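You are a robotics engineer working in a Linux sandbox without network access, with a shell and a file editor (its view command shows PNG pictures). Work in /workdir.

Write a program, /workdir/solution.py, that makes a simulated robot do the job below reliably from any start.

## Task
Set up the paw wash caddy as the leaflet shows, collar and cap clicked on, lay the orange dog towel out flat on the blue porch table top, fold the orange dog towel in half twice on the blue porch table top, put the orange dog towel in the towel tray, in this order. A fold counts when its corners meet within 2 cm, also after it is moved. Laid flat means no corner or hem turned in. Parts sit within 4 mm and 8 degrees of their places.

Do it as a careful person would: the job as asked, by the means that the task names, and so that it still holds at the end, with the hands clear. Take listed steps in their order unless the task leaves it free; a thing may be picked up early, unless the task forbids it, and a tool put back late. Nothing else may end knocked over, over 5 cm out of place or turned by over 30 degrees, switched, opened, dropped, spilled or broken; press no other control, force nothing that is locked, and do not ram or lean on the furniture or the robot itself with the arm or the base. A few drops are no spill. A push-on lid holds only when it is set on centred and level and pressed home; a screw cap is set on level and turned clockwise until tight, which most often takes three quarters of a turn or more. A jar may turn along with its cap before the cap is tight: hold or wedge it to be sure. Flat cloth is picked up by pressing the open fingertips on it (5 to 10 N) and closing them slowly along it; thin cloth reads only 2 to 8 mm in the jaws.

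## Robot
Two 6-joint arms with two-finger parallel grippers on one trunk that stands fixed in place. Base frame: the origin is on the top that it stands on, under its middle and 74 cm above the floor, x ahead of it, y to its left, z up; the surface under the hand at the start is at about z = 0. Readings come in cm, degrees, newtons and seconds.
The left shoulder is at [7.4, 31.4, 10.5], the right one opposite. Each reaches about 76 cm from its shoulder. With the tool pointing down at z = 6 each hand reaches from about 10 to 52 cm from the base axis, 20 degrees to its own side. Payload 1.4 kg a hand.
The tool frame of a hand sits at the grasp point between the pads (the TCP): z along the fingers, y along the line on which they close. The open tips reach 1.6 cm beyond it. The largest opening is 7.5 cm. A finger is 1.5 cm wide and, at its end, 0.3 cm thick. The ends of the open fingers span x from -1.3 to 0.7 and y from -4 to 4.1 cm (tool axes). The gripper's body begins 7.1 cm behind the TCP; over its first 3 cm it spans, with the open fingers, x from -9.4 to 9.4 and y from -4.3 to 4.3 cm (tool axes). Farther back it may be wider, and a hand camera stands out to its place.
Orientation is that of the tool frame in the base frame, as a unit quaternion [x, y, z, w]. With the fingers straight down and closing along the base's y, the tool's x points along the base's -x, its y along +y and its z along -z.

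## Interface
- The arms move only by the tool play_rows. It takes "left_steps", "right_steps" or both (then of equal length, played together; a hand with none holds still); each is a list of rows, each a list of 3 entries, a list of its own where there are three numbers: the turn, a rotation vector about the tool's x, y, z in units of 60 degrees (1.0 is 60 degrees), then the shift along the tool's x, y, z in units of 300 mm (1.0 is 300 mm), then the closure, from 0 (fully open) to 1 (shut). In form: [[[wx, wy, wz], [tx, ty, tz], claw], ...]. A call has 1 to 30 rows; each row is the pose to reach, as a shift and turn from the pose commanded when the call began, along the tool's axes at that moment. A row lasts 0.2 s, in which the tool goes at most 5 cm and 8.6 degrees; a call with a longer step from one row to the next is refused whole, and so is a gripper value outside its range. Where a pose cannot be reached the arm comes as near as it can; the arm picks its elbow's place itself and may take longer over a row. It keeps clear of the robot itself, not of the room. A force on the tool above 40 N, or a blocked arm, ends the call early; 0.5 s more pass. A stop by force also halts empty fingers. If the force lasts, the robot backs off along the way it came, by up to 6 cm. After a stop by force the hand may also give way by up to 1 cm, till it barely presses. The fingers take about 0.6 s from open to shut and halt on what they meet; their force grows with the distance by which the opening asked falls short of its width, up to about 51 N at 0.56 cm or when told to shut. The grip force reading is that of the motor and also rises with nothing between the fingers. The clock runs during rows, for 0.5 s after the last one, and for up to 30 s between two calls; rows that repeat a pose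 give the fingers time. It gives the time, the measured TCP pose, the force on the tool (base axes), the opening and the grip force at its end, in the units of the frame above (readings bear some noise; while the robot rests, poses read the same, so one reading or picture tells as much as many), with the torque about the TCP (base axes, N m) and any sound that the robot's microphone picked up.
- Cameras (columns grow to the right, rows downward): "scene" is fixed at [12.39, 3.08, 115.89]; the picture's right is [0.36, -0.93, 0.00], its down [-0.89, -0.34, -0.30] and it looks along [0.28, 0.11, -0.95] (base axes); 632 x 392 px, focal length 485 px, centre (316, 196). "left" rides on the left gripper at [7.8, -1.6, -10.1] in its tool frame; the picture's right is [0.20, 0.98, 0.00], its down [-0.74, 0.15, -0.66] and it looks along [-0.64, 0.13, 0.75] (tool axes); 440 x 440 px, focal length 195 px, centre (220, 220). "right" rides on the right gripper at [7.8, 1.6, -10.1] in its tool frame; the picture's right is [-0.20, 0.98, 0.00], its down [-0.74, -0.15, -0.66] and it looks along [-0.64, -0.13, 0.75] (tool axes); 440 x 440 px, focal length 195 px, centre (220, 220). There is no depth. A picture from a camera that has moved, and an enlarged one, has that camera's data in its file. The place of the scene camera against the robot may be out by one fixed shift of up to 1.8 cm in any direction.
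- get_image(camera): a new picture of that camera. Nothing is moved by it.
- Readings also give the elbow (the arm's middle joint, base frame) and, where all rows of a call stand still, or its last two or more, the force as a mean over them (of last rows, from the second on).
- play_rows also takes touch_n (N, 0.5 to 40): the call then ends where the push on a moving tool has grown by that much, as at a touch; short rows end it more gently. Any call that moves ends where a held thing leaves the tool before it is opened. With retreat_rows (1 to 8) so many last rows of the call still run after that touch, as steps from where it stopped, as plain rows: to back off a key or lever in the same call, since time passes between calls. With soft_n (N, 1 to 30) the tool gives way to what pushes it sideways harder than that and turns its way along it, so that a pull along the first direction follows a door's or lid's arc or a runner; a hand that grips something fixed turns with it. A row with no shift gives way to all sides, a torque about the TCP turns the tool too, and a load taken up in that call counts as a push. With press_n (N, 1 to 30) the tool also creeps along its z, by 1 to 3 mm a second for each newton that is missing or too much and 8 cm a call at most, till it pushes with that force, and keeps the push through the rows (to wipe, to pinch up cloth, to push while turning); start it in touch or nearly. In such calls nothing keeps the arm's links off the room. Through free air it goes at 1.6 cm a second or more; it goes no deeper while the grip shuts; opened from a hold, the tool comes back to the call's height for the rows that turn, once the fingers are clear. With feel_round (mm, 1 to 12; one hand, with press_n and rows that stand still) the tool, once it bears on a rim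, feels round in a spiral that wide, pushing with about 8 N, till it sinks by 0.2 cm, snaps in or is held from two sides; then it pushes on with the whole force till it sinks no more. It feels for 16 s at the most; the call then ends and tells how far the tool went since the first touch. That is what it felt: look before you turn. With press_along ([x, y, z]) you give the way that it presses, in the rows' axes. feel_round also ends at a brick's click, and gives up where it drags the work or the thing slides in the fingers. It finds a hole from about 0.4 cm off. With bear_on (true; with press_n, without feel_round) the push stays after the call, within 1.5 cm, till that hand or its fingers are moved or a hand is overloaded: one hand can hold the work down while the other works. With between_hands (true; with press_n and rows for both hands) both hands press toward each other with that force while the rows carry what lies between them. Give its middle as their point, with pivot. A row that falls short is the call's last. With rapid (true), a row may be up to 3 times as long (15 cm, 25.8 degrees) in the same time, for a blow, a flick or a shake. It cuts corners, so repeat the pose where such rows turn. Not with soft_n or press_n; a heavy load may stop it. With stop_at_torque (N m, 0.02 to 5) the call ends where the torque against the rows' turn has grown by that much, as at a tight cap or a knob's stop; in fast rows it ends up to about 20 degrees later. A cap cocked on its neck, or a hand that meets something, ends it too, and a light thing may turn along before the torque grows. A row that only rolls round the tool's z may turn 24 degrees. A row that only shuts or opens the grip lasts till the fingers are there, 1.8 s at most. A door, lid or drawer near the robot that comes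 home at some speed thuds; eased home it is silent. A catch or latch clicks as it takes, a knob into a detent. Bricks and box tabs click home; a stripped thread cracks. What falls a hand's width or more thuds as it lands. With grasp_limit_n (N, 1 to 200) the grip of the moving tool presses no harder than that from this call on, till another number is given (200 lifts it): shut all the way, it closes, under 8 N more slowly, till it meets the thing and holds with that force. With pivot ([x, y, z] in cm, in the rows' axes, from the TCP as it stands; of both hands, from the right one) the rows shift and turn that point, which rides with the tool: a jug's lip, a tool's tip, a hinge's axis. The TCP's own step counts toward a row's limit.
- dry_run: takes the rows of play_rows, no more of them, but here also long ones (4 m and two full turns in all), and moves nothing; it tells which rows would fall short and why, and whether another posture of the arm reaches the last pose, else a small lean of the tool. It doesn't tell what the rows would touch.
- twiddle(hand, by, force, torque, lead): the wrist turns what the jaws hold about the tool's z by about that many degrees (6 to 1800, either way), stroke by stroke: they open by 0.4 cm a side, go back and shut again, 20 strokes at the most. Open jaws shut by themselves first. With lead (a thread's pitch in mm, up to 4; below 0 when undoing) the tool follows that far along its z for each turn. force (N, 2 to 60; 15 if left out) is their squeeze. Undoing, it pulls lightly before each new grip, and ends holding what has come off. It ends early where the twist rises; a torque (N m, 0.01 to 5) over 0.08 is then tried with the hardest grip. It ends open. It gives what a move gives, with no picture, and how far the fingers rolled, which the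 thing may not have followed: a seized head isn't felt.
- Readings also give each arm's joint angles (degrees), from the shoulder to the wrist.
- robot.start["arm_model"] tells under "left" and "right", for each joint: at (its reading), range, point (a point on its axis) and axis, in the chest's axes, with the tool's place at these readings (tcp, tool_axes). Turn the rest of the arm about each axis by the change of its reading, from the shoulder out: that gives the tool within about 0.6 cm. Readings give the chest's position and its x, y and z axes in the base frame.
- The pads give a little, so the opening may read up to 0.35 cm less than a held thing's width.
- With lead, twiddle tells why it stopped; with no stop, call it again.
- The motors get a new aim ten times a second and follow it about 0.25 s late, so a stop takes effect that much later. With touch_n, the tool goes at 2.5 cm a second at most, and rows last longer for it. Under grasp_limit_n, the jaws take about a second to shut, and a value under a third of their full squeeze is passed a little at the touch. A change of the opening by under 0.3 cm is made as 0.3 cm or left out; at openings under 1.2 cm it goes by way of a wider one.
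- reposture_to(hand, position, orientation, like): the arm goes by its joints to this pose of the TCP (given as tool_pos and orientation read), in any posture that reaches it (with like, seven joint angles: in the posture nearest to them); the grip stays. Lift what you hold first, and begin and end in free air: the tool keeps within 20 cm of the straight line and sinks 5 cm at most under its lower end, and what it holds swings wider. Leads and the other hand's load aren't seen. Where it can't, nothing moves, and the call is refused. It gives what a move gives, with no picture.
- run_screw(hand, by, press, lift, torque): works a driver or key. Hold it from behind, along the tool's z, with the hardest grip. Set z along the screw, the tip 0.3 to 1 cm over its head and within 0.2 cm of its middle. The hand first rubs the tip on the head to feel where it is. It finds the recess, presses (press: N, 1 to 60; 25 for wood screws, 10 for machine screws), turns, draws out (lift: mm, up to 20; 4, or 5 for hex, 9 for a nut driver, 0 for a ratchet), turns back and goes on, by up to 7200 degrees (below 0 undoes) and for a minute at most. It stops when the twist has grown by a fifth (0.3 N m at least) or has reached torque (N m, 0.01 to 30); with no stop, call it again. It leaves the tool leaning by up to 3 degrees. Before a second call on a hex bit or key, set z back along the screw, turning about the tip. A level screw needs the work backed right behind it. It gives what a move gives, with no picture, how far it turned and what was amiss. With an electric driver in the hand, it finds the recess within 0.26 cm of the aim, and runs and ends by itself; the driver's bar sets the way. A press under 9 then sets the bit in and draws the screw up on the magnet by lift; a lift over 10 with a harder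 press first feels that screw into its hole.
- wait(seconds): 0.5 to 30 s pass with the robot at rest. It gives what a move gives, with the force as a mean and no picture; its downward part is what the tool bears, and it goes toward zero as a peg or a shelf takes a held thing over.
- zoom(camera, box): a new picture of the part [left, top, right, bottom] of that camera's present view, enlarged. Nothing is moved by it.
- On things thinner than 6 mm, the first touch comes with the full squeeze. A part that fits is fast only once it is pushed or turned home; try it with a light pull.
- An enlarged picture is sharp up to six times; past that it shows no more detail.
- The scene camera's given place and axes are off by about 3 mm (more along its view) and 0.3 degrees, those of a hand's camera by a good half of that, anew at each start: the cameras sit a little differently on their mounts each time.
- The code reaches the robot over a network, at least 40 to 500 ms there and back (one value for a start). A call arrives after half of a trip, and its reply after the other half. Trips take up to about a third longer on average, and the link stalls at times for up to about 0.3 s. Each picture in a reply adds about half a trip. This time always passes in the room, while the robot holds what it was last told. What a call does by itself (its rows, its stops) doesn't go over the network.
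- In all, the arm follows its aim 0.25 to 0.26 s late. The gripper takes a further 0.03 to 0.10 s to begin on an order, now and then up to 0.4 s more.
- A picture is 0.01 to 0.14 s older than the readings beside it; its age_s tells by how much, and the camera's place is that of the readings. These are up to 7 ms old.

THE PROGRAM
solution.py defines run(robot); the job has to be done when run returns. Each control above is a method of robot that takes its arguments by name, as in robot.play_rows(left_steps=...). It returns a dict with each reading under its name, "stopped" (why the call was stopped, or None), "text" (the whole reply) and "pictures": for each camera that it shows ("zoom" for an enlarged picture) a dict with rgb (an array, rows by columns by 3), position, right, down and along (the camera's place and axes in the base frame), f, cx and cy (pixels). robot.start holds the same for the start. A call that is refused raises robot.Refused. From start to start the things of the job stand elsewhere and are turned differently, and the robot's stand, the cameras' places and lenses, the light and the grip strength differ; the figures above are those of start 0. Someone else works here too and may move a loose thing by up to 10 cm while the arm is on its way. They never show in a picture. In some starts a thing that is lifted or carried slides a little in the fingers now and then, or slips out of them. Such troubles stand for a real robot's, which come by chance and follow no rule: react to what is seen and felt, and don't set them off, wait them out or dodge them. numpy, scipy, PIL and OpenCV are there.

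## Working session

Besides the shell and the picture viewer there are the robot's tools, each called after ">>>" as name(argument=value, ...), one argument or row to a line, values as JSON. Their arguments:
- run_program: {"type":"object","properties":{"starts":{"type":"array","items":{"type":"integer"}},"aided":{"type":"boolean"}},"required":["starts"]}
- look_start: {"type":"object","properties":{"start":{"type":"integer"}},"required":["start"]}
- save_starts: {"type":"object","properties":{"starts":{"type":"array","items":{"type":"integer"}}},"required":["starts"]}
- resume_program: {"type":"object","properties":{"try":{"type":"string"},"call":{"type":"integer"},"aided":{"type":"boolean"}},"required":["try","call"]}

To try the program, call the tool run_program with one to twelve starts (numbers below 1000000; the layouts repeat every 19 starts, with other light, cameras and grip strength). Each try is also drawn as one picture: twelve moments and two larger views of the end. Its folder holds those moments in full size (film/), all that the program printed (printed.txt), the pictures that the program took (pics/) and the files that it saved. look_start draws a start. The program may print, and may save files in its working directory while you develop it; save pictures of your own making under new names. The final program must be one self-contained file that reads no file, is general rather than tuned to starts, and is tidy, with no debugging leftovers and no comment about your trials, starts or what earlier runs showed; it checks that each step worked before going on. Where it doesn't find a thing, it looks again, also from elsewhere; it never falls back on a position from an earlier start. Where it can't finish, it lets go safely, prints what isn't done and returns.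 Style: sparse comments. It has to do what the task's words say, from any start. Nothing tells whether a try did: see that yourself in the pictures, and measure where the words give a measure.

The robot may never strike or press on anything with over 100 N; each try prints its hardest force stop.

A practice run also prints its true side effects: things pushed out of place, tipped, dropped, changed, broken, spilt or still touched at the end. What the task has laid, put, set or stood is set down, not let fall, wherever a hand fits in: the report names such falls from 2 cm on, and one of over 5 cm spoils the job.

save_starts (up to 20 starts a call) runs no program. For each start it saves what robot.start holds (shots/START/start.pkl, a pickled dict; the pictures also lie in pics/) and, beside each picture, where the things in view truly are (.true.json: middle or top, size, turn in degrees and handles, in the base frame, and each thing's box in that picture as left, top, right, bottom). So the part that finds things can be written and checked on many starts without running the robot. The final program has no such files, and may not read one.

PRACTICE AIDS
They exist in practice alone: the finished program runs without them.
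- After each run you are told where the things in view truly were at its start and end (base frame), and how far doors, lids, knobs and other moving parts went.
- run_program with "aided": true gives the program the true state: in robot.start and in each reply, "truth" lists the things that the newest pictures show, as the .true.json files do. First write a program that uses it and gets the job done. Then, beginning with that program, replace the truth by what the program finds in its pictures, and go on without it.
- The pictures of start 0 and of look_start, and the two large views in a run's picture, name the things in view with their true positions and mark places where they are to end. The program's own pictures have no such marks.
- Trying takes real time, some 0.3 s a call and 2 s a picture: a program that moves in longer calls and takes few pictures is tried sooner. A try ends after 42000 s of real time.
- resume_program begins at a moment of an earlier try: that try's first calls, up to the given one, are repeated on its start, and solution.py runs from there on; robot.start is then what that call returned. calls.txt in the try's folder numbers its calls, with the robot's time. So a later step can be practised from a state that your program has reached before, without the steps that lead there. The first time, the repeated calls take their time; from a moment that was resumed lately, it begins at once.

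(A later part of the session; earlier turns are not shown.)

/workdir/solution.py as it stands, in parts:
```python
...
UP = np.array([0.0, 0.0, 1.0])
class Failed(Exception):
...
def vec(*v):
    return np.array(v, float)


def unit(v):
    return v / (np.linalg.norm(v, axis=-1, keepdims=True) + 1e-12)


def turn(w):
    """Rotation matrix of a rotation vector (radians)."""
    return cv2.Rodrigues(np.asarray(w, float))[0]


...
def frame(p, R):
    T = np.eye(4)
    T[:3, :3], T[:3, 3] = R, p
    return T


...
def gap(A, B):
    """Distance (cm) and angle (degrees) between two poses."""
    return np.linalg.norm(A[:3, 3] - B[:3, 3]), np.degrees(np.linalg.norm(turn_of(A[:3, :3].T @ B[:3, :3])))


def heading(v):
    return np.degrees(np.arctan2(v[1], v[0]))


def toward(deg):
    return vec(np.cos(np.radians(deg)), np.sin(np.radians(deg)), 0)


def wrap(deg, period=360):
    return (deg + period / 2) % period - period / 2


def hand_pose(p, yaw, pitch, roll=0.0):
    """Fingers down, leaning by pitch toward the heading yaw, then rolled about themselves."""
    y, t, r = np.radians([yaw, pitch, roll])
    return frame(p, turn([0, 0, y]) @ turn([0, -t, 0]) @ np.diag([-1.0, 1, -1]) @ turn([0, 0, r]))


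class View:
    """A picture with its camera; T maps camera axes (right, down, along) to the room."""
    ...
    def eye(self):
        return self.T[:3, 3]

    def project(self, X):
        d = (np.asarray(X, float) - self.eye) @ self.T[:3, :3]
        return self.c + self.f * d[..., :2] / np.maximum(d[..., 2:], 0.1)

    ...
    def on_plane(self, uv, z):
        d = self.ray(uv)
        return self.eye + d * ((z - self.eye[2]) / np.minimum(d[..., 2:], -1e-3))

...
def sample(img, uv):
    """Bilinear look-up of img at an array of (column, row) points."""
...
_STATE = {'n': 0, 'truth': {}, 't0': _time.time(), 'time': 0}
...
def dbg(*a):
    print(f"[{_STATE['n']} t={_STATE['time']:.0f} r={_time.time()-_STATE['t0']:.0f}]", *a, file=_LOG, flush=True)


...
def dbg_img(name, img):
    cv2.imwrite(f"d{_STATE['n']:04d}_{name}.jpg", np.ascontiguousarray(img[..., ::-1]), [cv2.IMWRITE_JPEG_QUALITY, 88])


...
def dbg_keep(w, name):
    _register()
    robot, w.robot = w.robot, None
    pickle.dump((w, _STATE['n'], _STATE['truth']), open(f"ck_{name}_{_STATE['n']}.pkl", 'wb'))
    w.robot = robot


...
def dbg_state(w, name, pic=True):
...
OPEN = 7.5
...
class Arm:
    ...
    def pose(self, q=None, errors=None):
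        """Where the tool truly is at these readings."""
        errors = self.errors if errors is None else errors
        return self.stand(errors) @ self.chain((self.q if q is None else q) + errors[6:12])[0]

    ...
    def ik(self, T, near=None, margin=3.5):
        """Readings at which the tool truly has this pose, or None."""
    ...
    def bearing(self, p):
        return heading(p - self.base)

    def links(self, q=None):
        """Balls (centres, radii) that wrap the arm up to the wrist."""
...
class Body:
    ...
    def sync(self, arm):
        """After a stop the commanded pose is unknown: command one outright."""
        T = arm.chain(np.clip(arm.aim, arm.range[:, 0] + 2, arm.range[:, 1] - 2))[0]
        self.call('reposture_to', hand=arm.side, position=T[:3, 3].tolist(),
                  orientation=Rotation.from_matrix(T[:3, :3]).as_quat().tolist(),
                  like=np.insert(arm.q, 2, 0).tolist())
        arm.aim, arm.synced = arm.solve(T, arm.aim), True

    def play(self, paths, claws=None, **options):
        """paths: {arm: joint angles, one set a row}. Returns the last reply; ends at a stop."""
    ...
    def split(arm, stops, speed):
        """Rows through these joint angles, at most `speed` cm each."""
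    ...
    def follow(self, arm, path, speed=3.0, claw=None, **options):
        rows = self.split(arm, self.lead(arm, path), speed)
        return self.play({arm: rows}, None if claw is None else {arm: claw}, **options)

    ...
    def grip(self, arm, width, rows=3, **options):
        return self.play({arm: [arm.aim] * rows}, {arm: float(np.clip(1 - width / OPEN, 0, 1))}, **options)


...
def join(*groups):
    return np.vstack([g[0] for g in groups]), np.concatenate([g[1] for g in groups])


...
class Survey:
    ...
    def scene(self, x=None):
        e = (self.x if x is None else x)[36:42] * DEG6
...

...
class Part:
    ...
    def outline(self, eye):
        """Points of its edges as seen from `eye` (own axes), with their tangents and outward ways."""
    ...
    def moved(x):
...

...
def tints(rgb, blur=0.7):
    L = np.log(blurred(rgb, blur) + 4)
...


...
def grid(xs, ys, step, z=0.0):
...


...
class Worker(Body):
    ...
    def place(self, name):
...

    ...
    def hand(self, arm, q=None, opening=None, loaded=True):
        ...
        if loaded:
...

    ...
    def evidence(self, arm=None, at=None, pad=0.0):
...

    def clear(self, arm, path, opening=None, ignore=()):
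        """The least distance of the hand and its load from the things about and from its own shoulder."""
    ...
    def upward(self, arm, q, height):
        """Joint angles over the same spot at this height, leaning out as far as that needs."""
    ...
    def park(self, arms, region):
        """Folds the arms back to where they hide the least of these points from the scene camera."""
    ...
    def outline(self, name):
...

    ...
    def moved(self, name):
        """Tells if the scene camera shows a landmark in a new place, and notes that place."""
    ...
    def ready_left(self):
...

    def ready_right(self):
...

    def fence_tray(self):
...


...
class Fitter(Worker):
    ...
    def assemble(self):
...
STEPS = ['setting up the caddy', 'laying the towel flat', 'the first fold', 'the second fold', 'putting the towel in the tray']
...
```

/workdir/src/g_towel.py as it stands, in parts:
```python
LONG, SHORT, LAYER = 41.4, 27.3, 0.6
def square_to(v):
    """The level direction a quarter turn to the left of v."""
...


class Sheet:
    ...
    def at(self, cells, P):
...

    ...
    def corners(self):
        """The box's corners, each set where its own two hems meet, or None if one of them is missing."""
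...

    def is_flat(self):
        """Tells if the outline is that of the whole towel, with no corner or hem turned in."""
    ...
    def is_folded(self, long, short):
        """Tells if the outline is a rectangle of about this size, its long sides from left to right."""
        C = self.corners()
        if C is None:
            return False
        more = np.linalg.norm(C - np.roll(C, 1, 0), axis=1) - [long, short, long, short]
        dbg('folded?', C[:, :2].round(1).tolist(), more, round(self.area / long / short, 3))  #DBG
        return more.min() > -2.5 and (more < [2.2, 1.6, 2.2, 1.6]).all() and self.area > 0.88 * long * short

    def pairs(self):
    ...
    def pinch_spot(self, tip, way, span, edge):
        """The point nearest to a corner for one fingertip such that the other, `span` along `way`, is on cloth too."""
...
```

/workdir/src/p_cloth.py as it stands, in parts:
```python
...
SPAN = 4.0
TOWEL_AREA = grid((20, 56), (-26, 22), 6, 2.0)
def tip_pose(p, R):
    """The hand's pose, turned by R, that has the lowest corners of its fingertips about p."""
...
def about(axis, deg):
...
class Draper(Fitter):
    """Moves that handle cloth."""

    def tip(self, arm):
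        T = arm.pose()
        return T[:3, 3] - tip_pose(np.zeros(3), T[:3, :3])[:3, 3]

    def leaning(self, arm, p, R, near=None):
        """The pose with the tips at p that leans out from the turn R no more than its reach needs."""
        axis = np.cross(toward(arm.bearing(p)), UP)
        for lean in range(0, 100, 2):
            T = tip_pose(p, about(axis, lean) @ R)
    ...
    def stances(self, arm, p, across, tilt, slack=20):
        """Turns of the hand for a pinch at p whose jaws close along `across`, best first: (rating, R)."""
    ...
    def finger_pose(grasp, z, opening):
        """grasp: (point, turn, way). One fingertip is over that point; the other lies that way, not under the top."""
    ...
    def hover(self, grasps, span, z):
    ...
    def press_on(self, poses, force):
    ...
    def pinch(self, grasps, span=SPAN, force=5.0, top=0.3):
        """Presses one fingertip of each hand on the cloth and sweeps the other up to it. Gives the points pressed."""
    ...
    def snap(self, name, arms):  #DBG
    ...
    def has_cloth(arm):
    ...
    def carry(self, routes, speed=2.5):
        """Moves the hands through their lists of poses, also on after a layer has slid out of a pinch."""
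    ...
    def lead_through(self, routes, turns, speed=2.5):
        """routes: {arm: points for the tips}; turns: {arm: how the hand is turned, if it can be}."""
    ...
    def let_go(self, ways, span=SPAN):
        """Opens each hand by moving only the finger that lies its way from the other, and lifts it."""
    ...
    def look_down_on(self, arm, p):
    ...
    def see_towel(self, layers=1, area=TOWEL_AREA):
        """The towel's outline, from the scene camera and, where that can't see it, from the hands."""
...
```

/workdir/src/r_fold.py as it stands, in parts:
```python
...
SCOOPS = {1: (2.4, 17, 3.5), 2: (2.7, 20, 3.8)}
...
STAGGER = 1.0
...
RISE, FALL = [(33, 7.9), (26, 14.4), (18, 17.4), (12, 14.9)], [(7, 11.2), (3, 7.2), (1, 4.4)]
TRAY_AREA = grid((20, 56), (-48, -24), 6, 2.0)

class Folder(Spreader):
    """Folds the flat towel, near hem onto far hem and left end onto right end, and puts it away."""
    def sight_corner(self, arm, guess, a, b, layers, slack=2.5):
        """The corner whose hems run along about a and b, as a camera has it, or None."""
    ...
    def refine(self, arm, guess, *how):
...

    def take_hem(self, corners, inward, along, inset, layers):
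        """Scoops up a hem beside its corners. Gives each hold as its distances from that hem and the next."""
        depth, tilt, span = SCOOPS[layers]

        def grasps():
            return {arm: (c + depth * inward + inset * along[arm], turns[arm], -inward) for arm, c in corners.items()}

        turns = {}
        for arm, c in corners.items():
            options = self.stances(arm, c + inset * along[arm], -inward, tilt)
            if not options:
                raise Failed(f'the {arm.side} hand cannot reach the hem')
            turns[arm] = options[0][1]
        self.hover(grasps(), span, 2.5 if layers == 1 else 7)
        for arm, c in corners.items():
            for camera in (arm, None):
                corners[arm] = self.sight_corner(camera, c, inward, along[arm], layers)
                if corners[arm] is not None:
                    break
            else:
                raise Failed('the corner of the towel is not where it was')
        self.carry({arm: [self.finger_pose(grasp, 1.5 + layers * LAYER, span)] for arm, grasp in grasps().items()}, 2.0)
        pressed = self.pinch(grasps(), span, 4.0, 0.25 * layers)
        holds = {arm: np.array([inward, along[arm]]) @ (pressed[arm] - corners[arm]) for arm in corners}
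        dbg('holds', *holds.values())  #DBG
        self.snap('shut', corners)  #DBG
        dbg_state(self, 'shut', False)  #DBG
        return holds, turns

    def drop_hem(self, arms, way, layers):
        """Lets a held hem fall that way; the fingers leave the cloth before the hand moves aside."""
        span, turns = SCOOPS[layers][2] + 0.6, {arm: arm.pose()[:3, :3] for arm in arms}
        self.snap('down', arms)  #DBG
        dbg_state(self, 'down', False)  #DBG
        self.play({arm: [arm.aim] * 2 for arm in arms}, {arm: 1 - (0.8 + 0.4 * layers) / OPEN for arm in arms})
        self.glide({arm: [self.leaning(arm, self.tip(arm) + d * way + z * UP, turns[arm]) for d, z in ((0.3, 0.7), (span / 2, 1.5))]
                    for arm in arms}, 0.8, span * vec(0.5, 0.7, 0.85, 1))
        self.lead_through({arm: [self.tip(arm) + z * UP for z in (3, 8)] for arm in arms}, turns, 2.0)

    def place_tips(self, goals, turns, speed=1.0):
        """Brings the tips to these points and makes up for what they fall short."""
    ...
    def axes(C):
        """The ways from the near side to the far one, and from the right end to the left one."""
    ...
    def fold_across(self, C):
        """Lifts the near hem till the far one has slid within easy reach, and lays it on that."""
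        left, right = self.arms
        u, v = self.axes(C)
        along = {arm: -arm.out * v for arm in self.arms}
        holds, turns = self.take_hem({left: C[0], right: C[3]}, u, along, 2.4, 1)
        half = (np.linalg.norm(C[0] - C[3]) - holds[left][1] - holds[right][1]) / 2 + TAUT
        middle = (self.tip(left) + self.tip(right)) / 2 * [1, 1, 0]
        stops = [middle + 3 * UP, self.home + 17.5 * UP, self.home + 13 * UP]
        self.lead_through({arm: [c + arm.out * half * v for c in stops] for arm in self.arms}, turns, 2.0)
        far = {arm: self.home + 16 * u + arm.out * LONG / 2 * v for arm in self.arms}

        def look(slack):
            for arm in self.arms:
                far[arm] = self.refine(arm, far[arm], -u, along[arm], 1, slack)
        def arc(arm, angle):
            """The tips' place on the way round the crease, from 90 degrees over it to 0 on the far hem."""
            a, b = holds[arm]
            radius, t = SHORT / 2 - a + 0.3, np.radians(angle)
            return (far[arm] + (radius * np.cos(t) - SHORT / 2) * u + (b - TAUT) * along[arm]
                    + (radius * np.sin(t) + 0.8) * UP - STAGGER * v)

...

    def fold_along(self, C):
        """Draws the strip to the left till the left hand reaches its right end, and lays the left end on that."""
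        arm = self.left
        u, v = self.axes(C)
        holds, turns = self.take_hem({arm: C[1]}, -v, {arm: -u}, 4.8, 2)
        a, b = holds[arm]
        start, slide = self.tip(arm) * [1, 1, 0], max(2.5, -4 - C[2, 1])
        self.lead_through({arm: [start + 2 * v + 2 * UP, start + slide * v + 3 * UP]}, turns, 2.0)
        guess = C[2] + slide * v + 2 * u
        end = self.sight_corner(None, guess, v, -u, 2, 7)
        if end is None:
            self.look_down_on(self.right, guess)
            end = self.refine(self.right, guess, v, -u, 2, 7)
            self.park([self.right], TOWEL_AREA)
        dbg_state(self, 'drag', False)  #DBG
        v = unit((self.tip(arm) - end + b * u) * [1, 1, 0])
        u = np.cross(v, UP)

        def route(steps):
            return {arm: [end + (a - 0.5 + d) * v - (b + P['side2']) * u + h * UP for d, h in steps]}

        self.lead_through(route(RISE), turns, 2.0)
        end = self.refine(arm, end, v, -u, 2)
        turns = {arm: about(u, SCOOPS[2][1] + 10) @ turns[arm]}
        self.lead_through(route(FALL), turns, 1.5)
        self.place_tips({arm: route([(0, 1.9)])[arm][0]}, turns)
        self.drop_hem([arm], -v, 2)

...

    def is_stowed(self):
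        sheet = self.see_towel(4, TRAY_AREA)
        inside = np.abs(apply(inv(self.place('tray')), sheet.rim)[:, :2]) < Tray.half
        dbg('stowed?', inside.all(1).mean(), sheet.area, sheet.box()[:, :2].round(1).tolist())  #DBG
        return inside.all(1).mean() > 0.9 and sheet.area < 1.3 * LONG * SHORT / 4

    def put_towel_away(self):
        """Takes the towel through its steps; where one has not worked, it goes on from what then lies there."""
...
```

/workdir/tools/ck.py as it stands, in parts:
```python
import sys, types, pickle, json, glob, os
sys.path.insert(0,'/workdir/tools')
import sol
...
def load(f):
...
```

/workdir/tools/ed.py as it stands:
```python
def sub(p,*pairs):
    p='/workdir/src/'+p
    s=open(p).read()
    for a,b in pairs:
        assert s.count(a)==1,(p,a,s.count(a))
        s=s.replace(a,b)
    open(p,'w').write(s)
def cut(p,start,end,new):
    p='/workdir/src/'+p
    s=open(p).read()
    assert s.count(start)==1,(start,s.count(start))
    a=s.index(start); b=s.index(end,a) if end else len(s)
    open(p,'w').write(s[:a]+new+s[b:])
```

View /workdir/v/a.png

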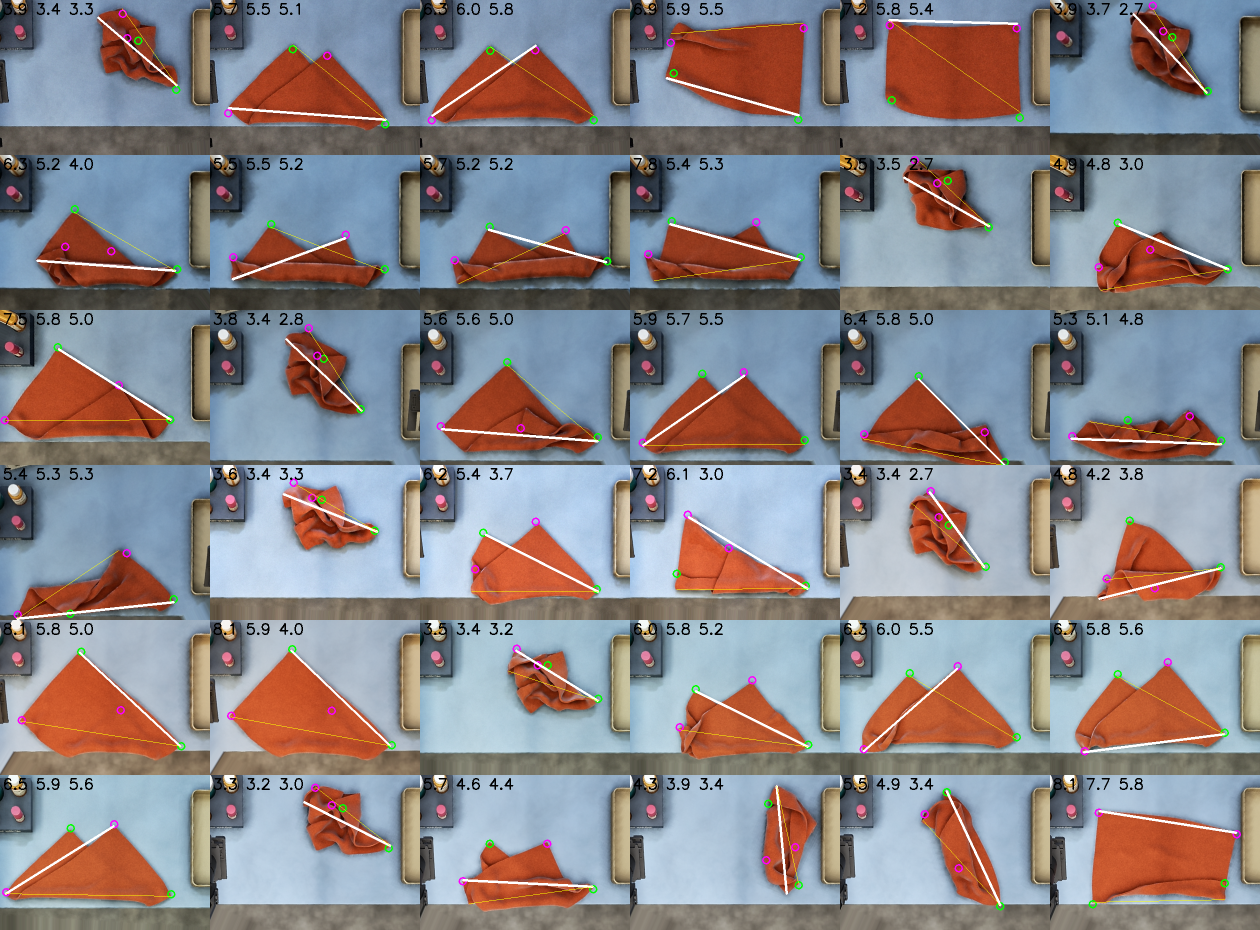

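```bash
cd /workdir && cat > src/q_spread.py <<'E'
ALONG, ACROSS = vec(1, 0, 0), vec(0, 1, 0)
HANG = 30.0
THICK = 0.58


class Spreader(Draper):
    """Lays the towel out flat: again and again it is lifted by two corners, pulled taut and laid down."""

    def choose_place(self):
        """The middle of the flat towel's near hem: by the table's edge, between the caddy and the tray."""
        self.park(self.arms, TOWEL_AREA)
        X = grid((8, 34), (-20, 20), 0.25).reshape(161, -1, 3)
        t = sample(tints(self.look().rgb), self.cameras['scene'].at(self.survey.scene()).project(X)) - self.tables['scene']
        on_top = np.median(t[..., 1] - t[..., 0], 0) > -0.2
        edge = X[0, np.argmax(ndimage.minimum_filter1d(on_top, 9, origin=-4)), 0]
        between = (self.outline('caddy')[:, 1].min() + self.outline('tray')[:, 1].max()) / 2
        self.home = vec(np.clip(edge + 2.5, 19, 26), between, 0)
        dbg('edge', edge, self.home)  #DBG
        self.posts['towel'] = (37, 0, 32, 5.5)

    def lay_route(self, outward, margin, half):
        """Where the middle between the hands passes: first where the towel is pulled taut, then down to the top."""
        if outward:
            start = vec(max(24, self.home[0] + 1.5), self.home[1], 0)
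            return [start + x * ALONG + z * UP for x, z in ((8, HANG - 1), (0, 27), (1, 21), (12, 11), (22, 3), (27.5, 0.9))]
        start = self.home + 31 * ALONG
        end = self.home + margin * ALONG + max(0.0, half + 4 - LONG / 2) * ACROSS
        return [start + t * (end - start) + z * UP for t, z in ((0, HANG), (0.03, 22), (0.45, 11), (0.8, 3), (1, 0.9))]

    def apart(self, postures):
        """The least distance between the two arms at these joint angles."""
        (a, r), (b, s) = (join(self.hand(arm, q, SPAN), arm.links(q)) for arm, q in postures.items())
        return (np.linalg.norm(a[:, None] - b, axis=2) - r[:, None] - s).min()

    def can_lay(self, arm, R, outward):
        """Tells if the hand, turned by R, gets along the route and keeps clear of things at its end."""
        route = [c + arm.out * 18.5 * ACROSS for c in self.lay_route(outward, 3, 18.5)]
        if any(abs(wrap(heading(-R[:, 0]) - arm.bearing(p))) > 100 for p in route):
            return False
        try:
            path = [arm.ik(self.leaning(arm, p, R)) for p in route[:2] + route[-2:]]
        except Failed:
            return False
        return self.clear(arm, path, 2.0, ['towel']) > 0.3

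    def plan_lift(self, sheet, ends):
        """Pinches at these two corners from which the towel can be laid, or None."""
        ends = sorted(ends, key=lambda p: -p[1])
        far, v = np.linalg.norm(ends[0] - ends[1]), unit(ends[0] - ends[1])
        outward = (sheet.middle - ends[0]) @ square_to(v) > 4 and far < LONG + 2
        grasps, turns = {}, {}
        for arm, tip in zip(self.arms, ends):
            options = []
            for off in (0, 20, -20, 45, -45, 70, -70):
                way = toward(heading(arm.out * v) + off)
                p = sheet.pinch_spot(tip, way, SPAN, self.home[0] - 0.5)
                for rating, R in [] if p is None else self.stances(arm, p + SPAN / 2 * way, way, 0, 0)[:4]:
                    level = hand_pose(p, heading(-R[:, 0]) + 90 - heading(v), 0)[:3, :3]
                    if self.can_lay(arm, level, outward):
                        options.append((rating - 0.012 * abs(off) - 0.3 * np.linalg.norm(p + SPAN / 2 * way - tip), (p, R, way), level))
                        break
                if options and max(o[0] for o in options) > 0.2:
                    break
            if not options or max(o[0] for o in options) < -2.5:
                return None
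            _, grasps[arm], turns[arm] = max(options, key=lambda o: o[0])
        if self.apart({arm: arm.ik(tip_pose(p + SPAN / 2 * way, R), margin=0) for arm, (p, R, way) in grasps.items()}) < 1:
            return None
        return grasps, turns, outward

    def hang_and_lay(self, grasps, turns, outward, margin):
        """Gives how thick the cloth was in each hand."""
        left, right = self.arms
        self.hover(grasps, SPAN, 2.5)
        self.pinch(grasps)
        thickness = {arm: arm.opening for arm in self.arms}
        tips = np.array([self.tip(left), self.tip(right)])
        middle, line = tips.mean(0), tips[0] - tips[1]
        half, swing = np.hypot(*line[:2]) / 2, 90 - heading(line)
        top = self.lay_route(outward, margin, half)[0]

        def poses(stops):
            """stops: (middle, half the distance of the hands, how far their line is still to turn)."""
            return {arm: [self.leaning(arm, c + arm.out * h * toward(90 - a), about(UP, -a) @ turns[arm]) for c, h, a in stops]
                    for arm in self.arms}

        away = max(0.0, 27 - tips[:, 0].min()) * ALONG
        lifted = middle + away + (HANG - 6) * UP
        self.carry(poses([(c, half, swing) for c in (middle + 4 * UP, middle + 0.7 * away + 14 * UP, lifted)]
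                         + [(lifted + t * (top - lifted), half, (1 - t) * swing) for t in (0.33, 0.67, 1)]), 3.5)
        while half < 22:
            asked = half + 1.8
            self.carry(poses([(top, asked, 0)]), 1.0)
            half = (self.tip(left) - self.tip(right))[1] / 2
            dbg('stretch', round(asked, 1), round(half, 1), left.force[1], right.force[1], left.opening, right.opening)  #DBG
            if half < asked - 0.8:
                break
        half = min(half - 0.5, 19) if outward else half - 0.5
        self.carry(poses([(c, half, 0) for c in self.lay_route(outward, margin, half)[1:]]), 2.8)
        self.let_go({arm: about(UP, swing) @ grasps[arm][2] for arm in self.arms})
        return thickness

    def lies_ready(self, sheet):
        if not sheet.is_flat():
            return False
        near = sheet.corners()[[0, 3]] - self.home - np.outer([1, -1], LONG / 2 * ACROSS)
        return -2 < near[:, 0].min() and near[:, 0].max() < 10 and np.ptp(near[:, 0]) < 4 and np.abs(near[:, 1]).max() < 2.8

    def withdraw(self, arm):
        """Opens a hand where it is and lifts it."""
        if not arm.synced:
            self.sync(arm)
        self.grip(arm, max(SPAN, arm.opening))
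        if self.tip(arm)[2] < 8:
            self.follow(arm, [self.upward(arm, arm.q, arm.pose()[2, 3] + z) for z in (3, 6, 9)], 2.0)

    def free_hands(self):
        """Lays down what the hands still hold, well within the table, and lifts them."""
        holding = [arm for arm in self.arms if self.has_cloth(arm)]
        for arm in self.arms:
            if arm not in holding:
                self.withdraw(arm)
                self.park([arm], TOWEL_AREA)
        if not holding:
            return
        x = self.home[0] + (22 if np.mean([self.tip(arm)[0] for arm in holding]) < self.home[0] + 15 else 7)
        paths = {}
        for arm in holding:
            if not arm.synced:
                self.sync(arm)
            goal = vec(x, arm.out * np.clip(arm.out * self.tip(arm)[1], 9, 14), 0)
            R = hand_pose(goal, arm.bearing(goal), 15)[:3, :3]
            paths[arm] = self.split(arm, [arm.ik(self.leaning(arm, goal + z * UP, R)) for z in (8, 1.5)], 2.0)
        self.play(paths)
        for arm in holding:
            self.withdraw(arm)

    def fetch(self, sheet):
        """Lifts the towel by one corner and draws it out where both hands reach it."""
        options = []
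        for (tip, _, _), arm, way in itertools.product(sheet.tips(), self.arms, map(toward, range(0, 360, 45))):
            p = sheet.pinch_spot(tip, way, SPAN, self.home[0] - 0.5)
            for rating, R in [] if p is None else self.stances(arm, p + SPAN / 2 * way, way, 0, 0)[:1]:
                options.append((rating + 0.05 * np.linalg.norm(p - sheet.middle) - 0.3 * np.linalg.norm(p - tip), arm, (p, R, way)))
        if not options:
            raise Failed('the towel is out of reach')
        _, arm, grasp = max(options, key=lambda o: o[0])
        self.hover({arm: grasp}, SPAN, 2.5)
        self.pinch({arm: grasp})
        top = self.home + 26 * ALONG - 4 * arm.out * ACROSS + HANG * UP
        away = max(0.0, 27 - grasp[0][0]) * ALONG
        self.lead_through({arm: [grasp[0] + t * away + z * UP for t, z in ((0, 4), (0.7, 14), (1, HANG - 6))]}, {arm: grasp[1]}, 3.0)
        self.lead_through({arm: [top]}, {arm: hand_pose(top, arm.bearing(top), 0)[:3, :3]}, 3.0)
        self.free_hands()

    def next_lift(self, sheet, shunned, whim):
        """Plans a lift by the best two corners in reach. shunned: spots that did no good, each with its weight."""
        pairs = [(rating + whim * self.dice.normal() - sum(w for spot, w in shunned for p in ends if np.linalg.norm(spot - p) < 5), ends)
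                 for rating, *ends in sheet.pairs()]
        for rating, ends in sorted(pairs, key=lambda o: -o[0])[:10]:
            plan = self.plan_lift(sheet, ends)
            dbg('pair', round(rating, 1), *ends, np.linalg.norm(ends[0] - ends[1]), plan and ('outward' if plan[2] else 'toward'))  #DBG
            if plan:
                shunned += [(p, 0.4) for p in ends]
                return (*plan, 3 if rating > 6.5 else 5)
        return None

    def spread(self):
        shunned = []
        for attempt in range(24):
            sheet = self.see_towel()
            if self.lies_ready(sheet):
                return sheet
            dbg_keep(self, 'spread')  #DBG
            try:
                plan = self.next_lift(sheet, shunned, np.clip(0.12 * (attempt - 4), 0, 0.8))
                if plan:
                    thickness = self.hang_and_lay(*plan)
                    shunned = [(self.tip(arm) * [1, 1, 0] + arm.out * ACROSS, 0.9 if thickness[arm] > THICK else 0.25) for arm in self.arms]
                else:
                    self.fetch(sheet)
                    shunned = []
            except Failed as why:
                print('Spreading the towel goes on after this:', why)
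                dbg('FAILED', why)  #DBG
                self.free_hands()
        raise Failed('the towel does not lie flat')
E
cat > /tmp/e.py <<'E'
import sys; sys.path.insert(0,'/workdir/tools')
from ed import *
sub('p_cloth.py',('''    """Moves that handle cloth."""
''','''    """Moves that handle cloth."""
    dice = np.random.default_rng(0)
'''))
sub('g_towel.py',
("""        dbg('folded?', C[:, :2].round(1).tolist(), more, round(self.area / long / short, 3))  #DBG
        return more.min() > -2.5 and (more < [2.2, 1.6, 2.2, 1.6]).all() and self.area > 0.88 * long * short
""","""        ledge = np.sort(np.r_[np.zeros(30), self.depth[self.steps > 0.35]])[-30]
        dbg('folded?', C[:, :2].round(1).tolist(), more, round(self.area / long / short, 3), 'ledge', round(ledge, 1))  #DBG
        return more.min() > -2.5 and (more < [2.2, 1.6, 2.2, 1.6]).all() and self.area > 0.88 * long * short
"""))
sub('r_fold.py',
("""                    + (radius * np.sin(t) + 0.8) * UP - STAGGER * v)""","""                    + (radius * np.sin(t) + 0.8) * UP - STAGGER * v + (0.2 - 0.4 * arm.out) * u)"""))
cut('r_fold.py',"    def fold_along(self, C):","    def is_stowed(self):",'''    def sight_end(self, arm, guess, u, v, slack=2.5):
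        """The point of the strip's crease that is level with the far corner of its right end, or None."""
        near = self.sight_corner(arm, guess, v, u, 2, slack)
        far = None if near is None else self.sight_corner(arm, near + SHORT / 2 * u, v, -u, 2)
        return None if far is None else near + ((far - near) @ v) * v

    def fold_along(self, C):
        """Draws the strip to the left till the left hand reaches its right end, and lays the left end on that."""
        arm = self.left
        u, v = self.axes(C)
        turns = self.over_hem({arm: C[1]}, -v, {arm: -u}, 4.8, 2)
        crease = self.refine(arm, C[0], -v, u, 2)
        a, b = self.take_hem({arm: C[1]}, -v, {arm: -u}, 4.8, 2, turns)[arm]
        dbg('b far', b, 'crease', (self.tip(arm) - crease) @ u, 'after', (self.tip(arm) - self.refine(arm, crease, -v, u, 2)) @ u)  #DBG
        b = (self.tip(arm) - crease) @ u
        start, slide = self.tip(arm) * [1, 1, 0], max(2.5, -4 - C[2, 1])
        self.lead_through({arm: [start + 2 * v + 2 * UP, start + slide * v + 3 * UP]}, turns, 2.0)
        guess = C[3] + slide * v + 2 * u
        end = self.sight_end(None, guess, u, v, 7)
        if end is None:
            self.look_down_on(self.right, guess + SHORT / 4 * u)
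            end = self.sight_end(self.right, guess, u, v, 7)
            self.park([self.right], TOWEL_AREA)
        if end is None:
            raise Failed('the end of the towel is not where it was')
        dbg_state(self, 'drag', False)  #DBG
        v = unit((self.tip(arm) - end - b * u) * [1, 1, 0])
        u = np.cross(v, UP)

        def route(steps):
            return {arm: [end + (a - 0.5 + d) * v + (b - 0.3) * u + h * UP for d, h in steps]}

        self.lead_through(route(RISE), turns, 2.0)
        seen = self.sight_end(arm, end, u, v)
        dbg_img('rise', self.look(arm).rgb)  #DBG
        end = end if seen is None or np.linalg.norm(seen - end) > 2.5 else seen
        turns = {arm: about(u, SCOOPS[2][1] + 10) @ turns[arm]}
        self.lead_through(route(FALL), turns, 1.5)
        self.place_tips({arm: route([(0, 1.9)])[arm][0]}, turns)
        self.drop_hem([arm], -v, 2)

    def take_pile(self, p, R, u):
        """Pinches a ridge of all four layers with the right hand."""
        arm = self.right
        self.hover({arm: (p + OPEN / 2 * u, R, -u)}, OPEN, 4)
        for force in (9, 13, 17):
            self.press_on({arm: tip_pose(p + 1.7 * UP, R)}, force)
            dbg('pressed', self.tip(arm) - p, arm.force[2])  #DBG
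            if self.play({arm: [arm.aim] * 10}, {arm: np.linspace(0, 1, 9)[1:]})['stopped']:
                self.sync(arm)
            self.play({arm: [arm.q + t * (arm.aim - arm.q) for t in (0.5, 0, 0)]}, {arm: 1})
            dbg('pile', self.tip(arm) - p, arm.opening, arm.force[2])  #DBG
            self.snap('shut', [arm])  #DBG
            dbg_state(self, 'shut', False)  #DBG
            if arm.opening > PILE:
                return
            self.leave_pile(p, R)
        raise Failed('the fingers missed a layer of the towel')

    def leave_pile(self, p, R):
        """Smooths the held ridge out against what lies below, and lifts the hand."""
        arm = self.right
        self.press_on({arm: tip_pose(p + 1.7 * UP, R)}, 4)
        if self.play({arm: [arm.aim] * 9}, {arm: np.linspace(0.8, 0, 8)})['stopped']:
            self.withdraw(arm)
        self.lead_through({arm: [p + 4.5 * UP]}, {arm: R}, 1.5)

    def stow(self, C):
        """Takes the folded towel by its corners, turns it a quarter and draws it down into the tray."""
        arm = self.right
        if self.moved('tray'):
            self.fence_tray()
        u, v = self.axes(C)
        p = (C[2] + C[3]) / 2 + 3.5 * v + 1.5 * u
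        options = [R for _, R in self.stances(arm, p, u, 0, 0) if R[:, 0] @ v < 0]
        if not options:
            raise Failed('the folded towel is out of reach')
        R = options[0]
        self.take_pile(p, R, u)
        tray = self.place('tray')
        w = tray[:3, 0] * np.sign(tray[0, 0])
        swing = wrap(heading(w) - heading(v))
        goal = tray[:3, 3] * [1, 1, 0] + (3.5 - LONG / 4) * w + 1.5 * about(UP, swing) @ u
        a, b = p + 6 * v + 21 * UP, goal + 16 * w + 21 * UP
        self.lead_through({arm: [p + v + 4 * UP, a]}, {arm: R}, 1.5)
        dbg_state(self, 'hang', False)  #DBG
        self.carry({arm: [self.leaning(arm, a + t * (b - a), about(UP, t * swing) @ R) for t in (0.25, 0.5, 0.75, 1)]}, 2.0)
        R = about(UP, swing) @ R
        self.lead_through({arm: [goal + d * w + h * UP for d, h in INTO_TRAY]}, {arm: R}, 1.2)
        dbg_state(self, 'down', False)  #DBG
        self.leave_pile(goal + 0.4 * UP, R)
        self.lead_through({arm: [goal + 11 * UP]}, {arm: R}, 1.5)

''')
cut('r_fold.py',"    def take_hem(self,","    def drop_hem(",'''    def over_hem(self, corners, inward, along, inset, layers):
        """Brings the open hands over a hem, beside its corners. Gives how they are turned."""
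        depth, tilt, span = SCOOPS[layers]
        grasps = {}
        for arm, c in corners.items():
            options = self.stances(arm, c + inset * along[arm], -inward, tilt)
            if not options:
                raise Failed(f'the {arm.side} hand cannot reach the hem')
            grasps[arm] = c + depth * inward + inset * along[arm], options[0][1], -inward
        self.hover(grasps, span, 2.5 if layers == 1 else 7)
        return {arm: R for arm, (_, R, _) in grasps.items()}

    def take_hem(self, corners, inward, along, inset, layers, turns):
        """Scoops up a hem beside its corners. Gives each hold as its distances from that hem and the next."""
        depth, _, span = SCOOPS[layers]
        for arm, c in corners.items():
            for camera in (arm, None):
                corners[arm] = self.sight_corner(camera, c, inward, along[arm], layers)
                if corners[arm] is not None:
                    break
            else:
                raise Failed('the corner of the towel is not where it was')
        grasps = {arm: (c + depth * inward + inset * along[arm], turns[arm], -inward) for arm, c in corners.items()}
        self.carry({arm: [self.finger_pose(grasp, 1.5 + layers * LAYER, span)] for arm, grasp in grasps.items()}, 2.0)
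        pressed = self.pinch(grasps, span, 4.0, 0.25 * layers)
        holds = {arm: np.array([inward, along[arm]]) @ (pressed[arm] - corners[arm]) for arm in corners}
        dbg('holds', *holds.values())  #DBG
        self.snap('shut', corners)  #DBG
        dbg_state(self, 'shut', False)  #DBG
        return holds

''')
sub('r_fold.py',
("""        holds, turns = self.take_hem({left: C[0], right: C[3]}, u, along, 2.4, 1)
""","""        turns = self.over_hem({left: C[0], right: C[3]}, u, along, 2.4, 1)
        holds = self.take_hem({left: C[0], right: C[3]}, u, along, 2.4, 1, turns)
"""),
("TRAY_AREA = grid(","""INTO_TRAY = [(17, 18), (13, 12.5), (8, 7.5), (3, 4.2), (0, 2.2)]
PILE = 1.32
TRAY_AREA = grid("""))
E
python3 /tmp/e.py && cat > /tmp/exp.py <<'E'
def cycle(w):
    try:
        C=w.spread().corners(); dbg_state(w,'flat'); dbg_keep(w,'flat')
        w.fold_across(C)
        s=w.see_towel(2); dbg_state(w,'half'); dbg_keep(w,'half')
        if not s.is_folded(LONG,SHORT/2): return
        w.fold_along(s.corners())
        s=w.see_towel(4); dbg_state(w,'quarter'); dbg_keep(w,'quarter')
        s.is_folded(LONG/2,SHORT/2)
    except Failed as why:
        dbg('FAILED',why); w.free_hands()
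def run(robot):
    w=Folder(robot)
    try:
        w.ready_left(); w.assemble(); w.done.append(STEPS[0]); w.ready_right()
        dbg_keep(w,'both')
        w.choose_place()
        for k in range(2): cycle(w)
        w.put_towel_away()
    except Failed as why:
        print('Stopped:',why); dbg('STOPPED',why)
E
python3 tools/build.py /tmp/exp.py lib && python3 tools/build.py /tmp/exp.py && python3 -m pyflakes solution.py 2>&1 | head; cat > tools/smoke.py <<'E'
import sys; sys.path.insert(0,'/workdir/tools')
from ck import *
import time
os.chdir('/tmp')
sol.dbg_img=lambda *a:None; sol.dbg_keep=lambda *a:None
class Fake(Folder):
    cloth=0.45
    def call(self,name,**a):
        sol._STATE['reply']={'left_gripper_force':0,'right_gripper_force':0}
        for arm in self.arms:
            rows=a.get(arm.side+'_steps')
            if rows:
                last=np.eye(4)
                for r in rows:
                    T=frame(np.array(r[1])*30,turn(np.radians(np.array(r[0])*60))); d=gap(last,T); last=T
                    assert d[0]<5 and d[1]<8.6,d
                    assert 0<=r[2]<=1
            arm.q=arm.aim.copy(); arm.opening=max(self.cloth,OPEN*(1-arm.claw))
        return {'stopped':None}
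    def look(self,arm=None,at=None,pad=0):
        v=self.cameras['scene' if arm is None else arm.side].at(self.survey.scene() if arm is None else arm.camera())
        h,w=v.rgb.shape[:2]
        X=v.on_plane(np.stack(np.meshgrid(np.arange(w),np.arange(h)),-1),0.3)
        (x0,x1),(y0,y1)=self.rect()
        m=(X[...,0]>x0)&(X[...,0]<x1)&(X[...,1]>y0)&(X[...,1]<y1)
        return View(np.uint8(np.where(m[...,None],[170,65,30],[130,155,180])),v.T,v.f,v.c)
def fake(f):
    w=load(f)[0]; w.__class__=Fake; w.tables={}; w.home=vec(22,-1,0); w.posts['towel']=(37,0,32,5.5)
    w.rect=lambda:((24,51.3),(-21.7,19.7)); w.evidence(); return w
E
cat > /tmp/t1.py <<'E'
import sys; sys.path.insert(0,'/workdir/tools')
from smoke import *
w=fake('/workdir/runs/038_start41/ck_spread_446.pkl')
s=w.see_towel(); print(w.lies_ready(s)); C=s.corners()
for ends in (C[[0,3]],C[[1,2]]):
    t=time.time(); plan=w.plan_lift(s,list(ends)); print(plan and plan[2], time.time()-t); w.hang_and_lay(*plan,3); w.park(w.arms,TOWEL_AREA)
w.fetch(s)
w.rect=lambda:((24,51.3),(-21.7,19.7)) if w.left.claw<0.9 else ((20,38),(-21.7,19.7))
w.fold_across(C)
w.rect=lambda:((24,38),(-21.7,19.7)) if w.left.claw<0.9 or w.tip(w.left)[2]<1.5 else ((24,38),(-4,25))
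s=w.see_towel(2); print(s.is_folded(LONG,SHORT/2)); w.fold_along(s.corners())
w.rect=lambda:((24,38),(-4,17)); w.cloth=1.5; w.moved=lambda n:False
s=w.see_towel(4); print(s.is_folded(LONG/2,SHORT/2)); w.stow(s.corners())
E
python3 /tmp/t1.py 2>&1 | grep -v -E "travel|stretch|TOWEL|towel" | cut -c1-150 | tail -50
```

```text
2515 lines
2515 lines
python3.13: No module named pyflakes
[0 t=0 r=1] flat? [[24.1, 19.6], [51.1, 19.6], [51.2, -21.7], [24.1, -21.7]] [-0.28 -0.19 -0.19 -0.13] 0.23 0.17 0.996
True
False 0.890794038772583
[0 t=0 r=2] pressed [-0.15  0.06 -1.05 -1.3 ] [-0.16 -0.34 -0.95 -0.9 ]
[0 t=0 r=2] shut [-0.15  0.32 -1.09  0.45  0.  ] [-0.15 -0.6  -0.98  0.45  0.  ]
[0 t=0 r=2] grip 0.45 0.45
True 0.43053531646728516
[0 t=0 r=5] pressed [-0.31 -0.23 -0.36 -1.3 ] [ 0.04 -0.05 -0.83 -0.9 ]
[0 t=0 r=5] shut [-0.3   0.03 -0.37  0.45  0.  ] [ 0.06 -0.29 -0.83  0.45  0.  ]
[0 t=0 r=5] grip 0.45 0.45
[0 t=0 r=12] pressed [-0.15  0.08 -1.06 -1.3 ]
[0 t=0 r=12] shut [-0.15 -0.18 -1.03  0.45  0.  ]
[0 t=0 r=12] grip 0.45
[0 t=0 r=13] corner left [24.09 19.62] [-0.  0.] tip [24.65 17.28  1.36]
[0 t=0 r=13] corner right [ 24.1  -21.65] [0.   0.15] tip [ 24.53 -19.33   1.34]
[0 t=0 r=13] pressed [-0.93  0.32 -0.25 -1.3 ] [-1.08 -0.34 -0.22 -0.9 ]
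[0 t=0 r=13] shut [-1.19  0.31 -1.13  0.45  0.  ] [-1.35 -0.32 -1.1   0.45  0.  ]
[0 t=0 r=13] grip 0.45 0.45
[0 t=0 r=13] holds [1.47 2.08] [1.32 2.06]
[0 t=0 r=13] corner left [37.97 19.72] [-0.2  -0.15] tip [22.09 17.92 13.46]
[0 t=0 r=13] corner right [ 38.03 -21.68] [-0.22  0.1 ] tip [ 22.08 -19.88  13.  ]
[0 t=0 r=14] corner left [37.77 19.57] [-0.  0.] tip [32.86 16.64  8.86]
[0 t=0 r=14] corner right [ 37.81 -21.58] [0. 0.] tip [ 33.64 -20.68   8.94]
[0 t=0 r=14] corner left [37.77 19.57] [ 0.1  -0.05] tip [36.13 16.95  3.2 ]
[0 t=0 r=14] corner right [ 37.81 -21.58] [0.1  0.02] tip [ 36.87 -20.91   3.27]
[0 t=0 r=14] placed [0.28 0.18 0.86] [0.33 0.   0.82]
[0 t=0 r=14] placed [-0.75 -0.35 -1.79] [-0.51  0.08 -1.33]
[0 t=0 r=15] folded? [[24.1, 19.3], [37.8, 19.3], [37.8, -21.7], [24.1, -21.7]] [-0.38  0.01 -0.4  -0.  ] 1.006 ledge 0.6
True
[0 t=0 r=15] corner left [24.09 19.34] None tip [33.2  18.68  6.88]
[0 t=0 r=15] corner left [37.75 19.35] [-0.45  0.3 ] tip [33.2  18.68  6.88]
[0 t=0 r=15] pressed [-0.43  0.77 -0.12 -1.3 ]
[0 t=0 r=15] shut [-0.42  1.03 -1.03  0.45  0.  ]
[0 t=0 r=15] grip 0.45
[0 t=0 r=15] holds [1.93 5.23]
[0 t=0 r=15] corner left [24.09 19.34] [-0.   0.3] tip [32.08 17.97 -1.03]
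[0 t=0 r=15] b far 5.233934464428842 crease 7.992443490106661 after 7.992393937062563
[0 t=0 r=15] corner None [26.1  -4.03] [-2.05  0.14] tip None
[0 t=0 r=16] corner None [37.7  -3.89] [ 0.01 -0.01] tip None
[0 t=0 r=16] corner left [24.05 -3.9 ] [-0.02  0.49] tip [32.1   9.45 14.04]
[0 t=0 r=16] corner left [37.69 -3.47] [-0.18  0.2 ] tip [32.1   9.45 14.04]
[0 t=0 r=16] placed [ 0.01 -0.1   0.5 ]
[0 t=0 r=16] folded? [[24.1, 16.3], [37.4, 16.3], [37.4, -3.9], [24.1, -3.9]] [-0.44 -0.36 -0.45 -0.37] 0.97 ledge 0.5
True
[0 t=0 r=16] pressed [-0.61 -0.06 -1.35] -0.9
[0 t=0 r=16] pile [-0.61 -0.06 -1.35] 1.5 -0.9
```

```bash
cd /workdir && cat > /tmp/e.py <<'E'
import sys; sys.path.insert(0,'/workdir/tools')
from ed import *
sub('r_fold.py',
("""        crease = self.refine(arm, C[0], -v, u, 2)
""","""        low = self.tip(arm)
        self.lead_through({arm: [low + 7 * UP - 2 * u]}, turns)
        crease = self.refine(arm, C[0], -v, u, 2)
        self.lead_through({arm: [low]}, turns)
"""))
E
python3 /tmp/e.py && python3 tools/build.py /tmp/exp.py lib && python3 tools/build.py /tmp/exp.py && python3 /tmp/t1.py 2>&1 | grep -v -E "travel|stretch|TOWEL|towel" | cut -c1-150 | tail -16 | head -8
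```

```text
2518 lines
2518 lines
[0 t=0 r=16] corner left [37.75 19.35] [-0.45  0.3 ] tip [33.39 19.14  6.05]
[0 t=0 r=16] pressed [-0.32  1.04 -0.12 -1.3 ]
[0 t=0 r=16] shut [-0.29  1.3  -1.03  0.45  0.  ]
[0 t=0 r=16] grip 0.45
[0 t=0 r=16] holds [1.66 5.12]
[0 t=0 r=16] corner left [24.09 19.64] [-0. -0.] tip [32.21 18.24 -1.03]
[0 t=0 r=16] b far 5.118532913602879 crease 8.123111425560253 after 8.123134478772204
[0 t=0 r=16] corner None [26.1  -4.03] [-2.05  0.14] tip None
```

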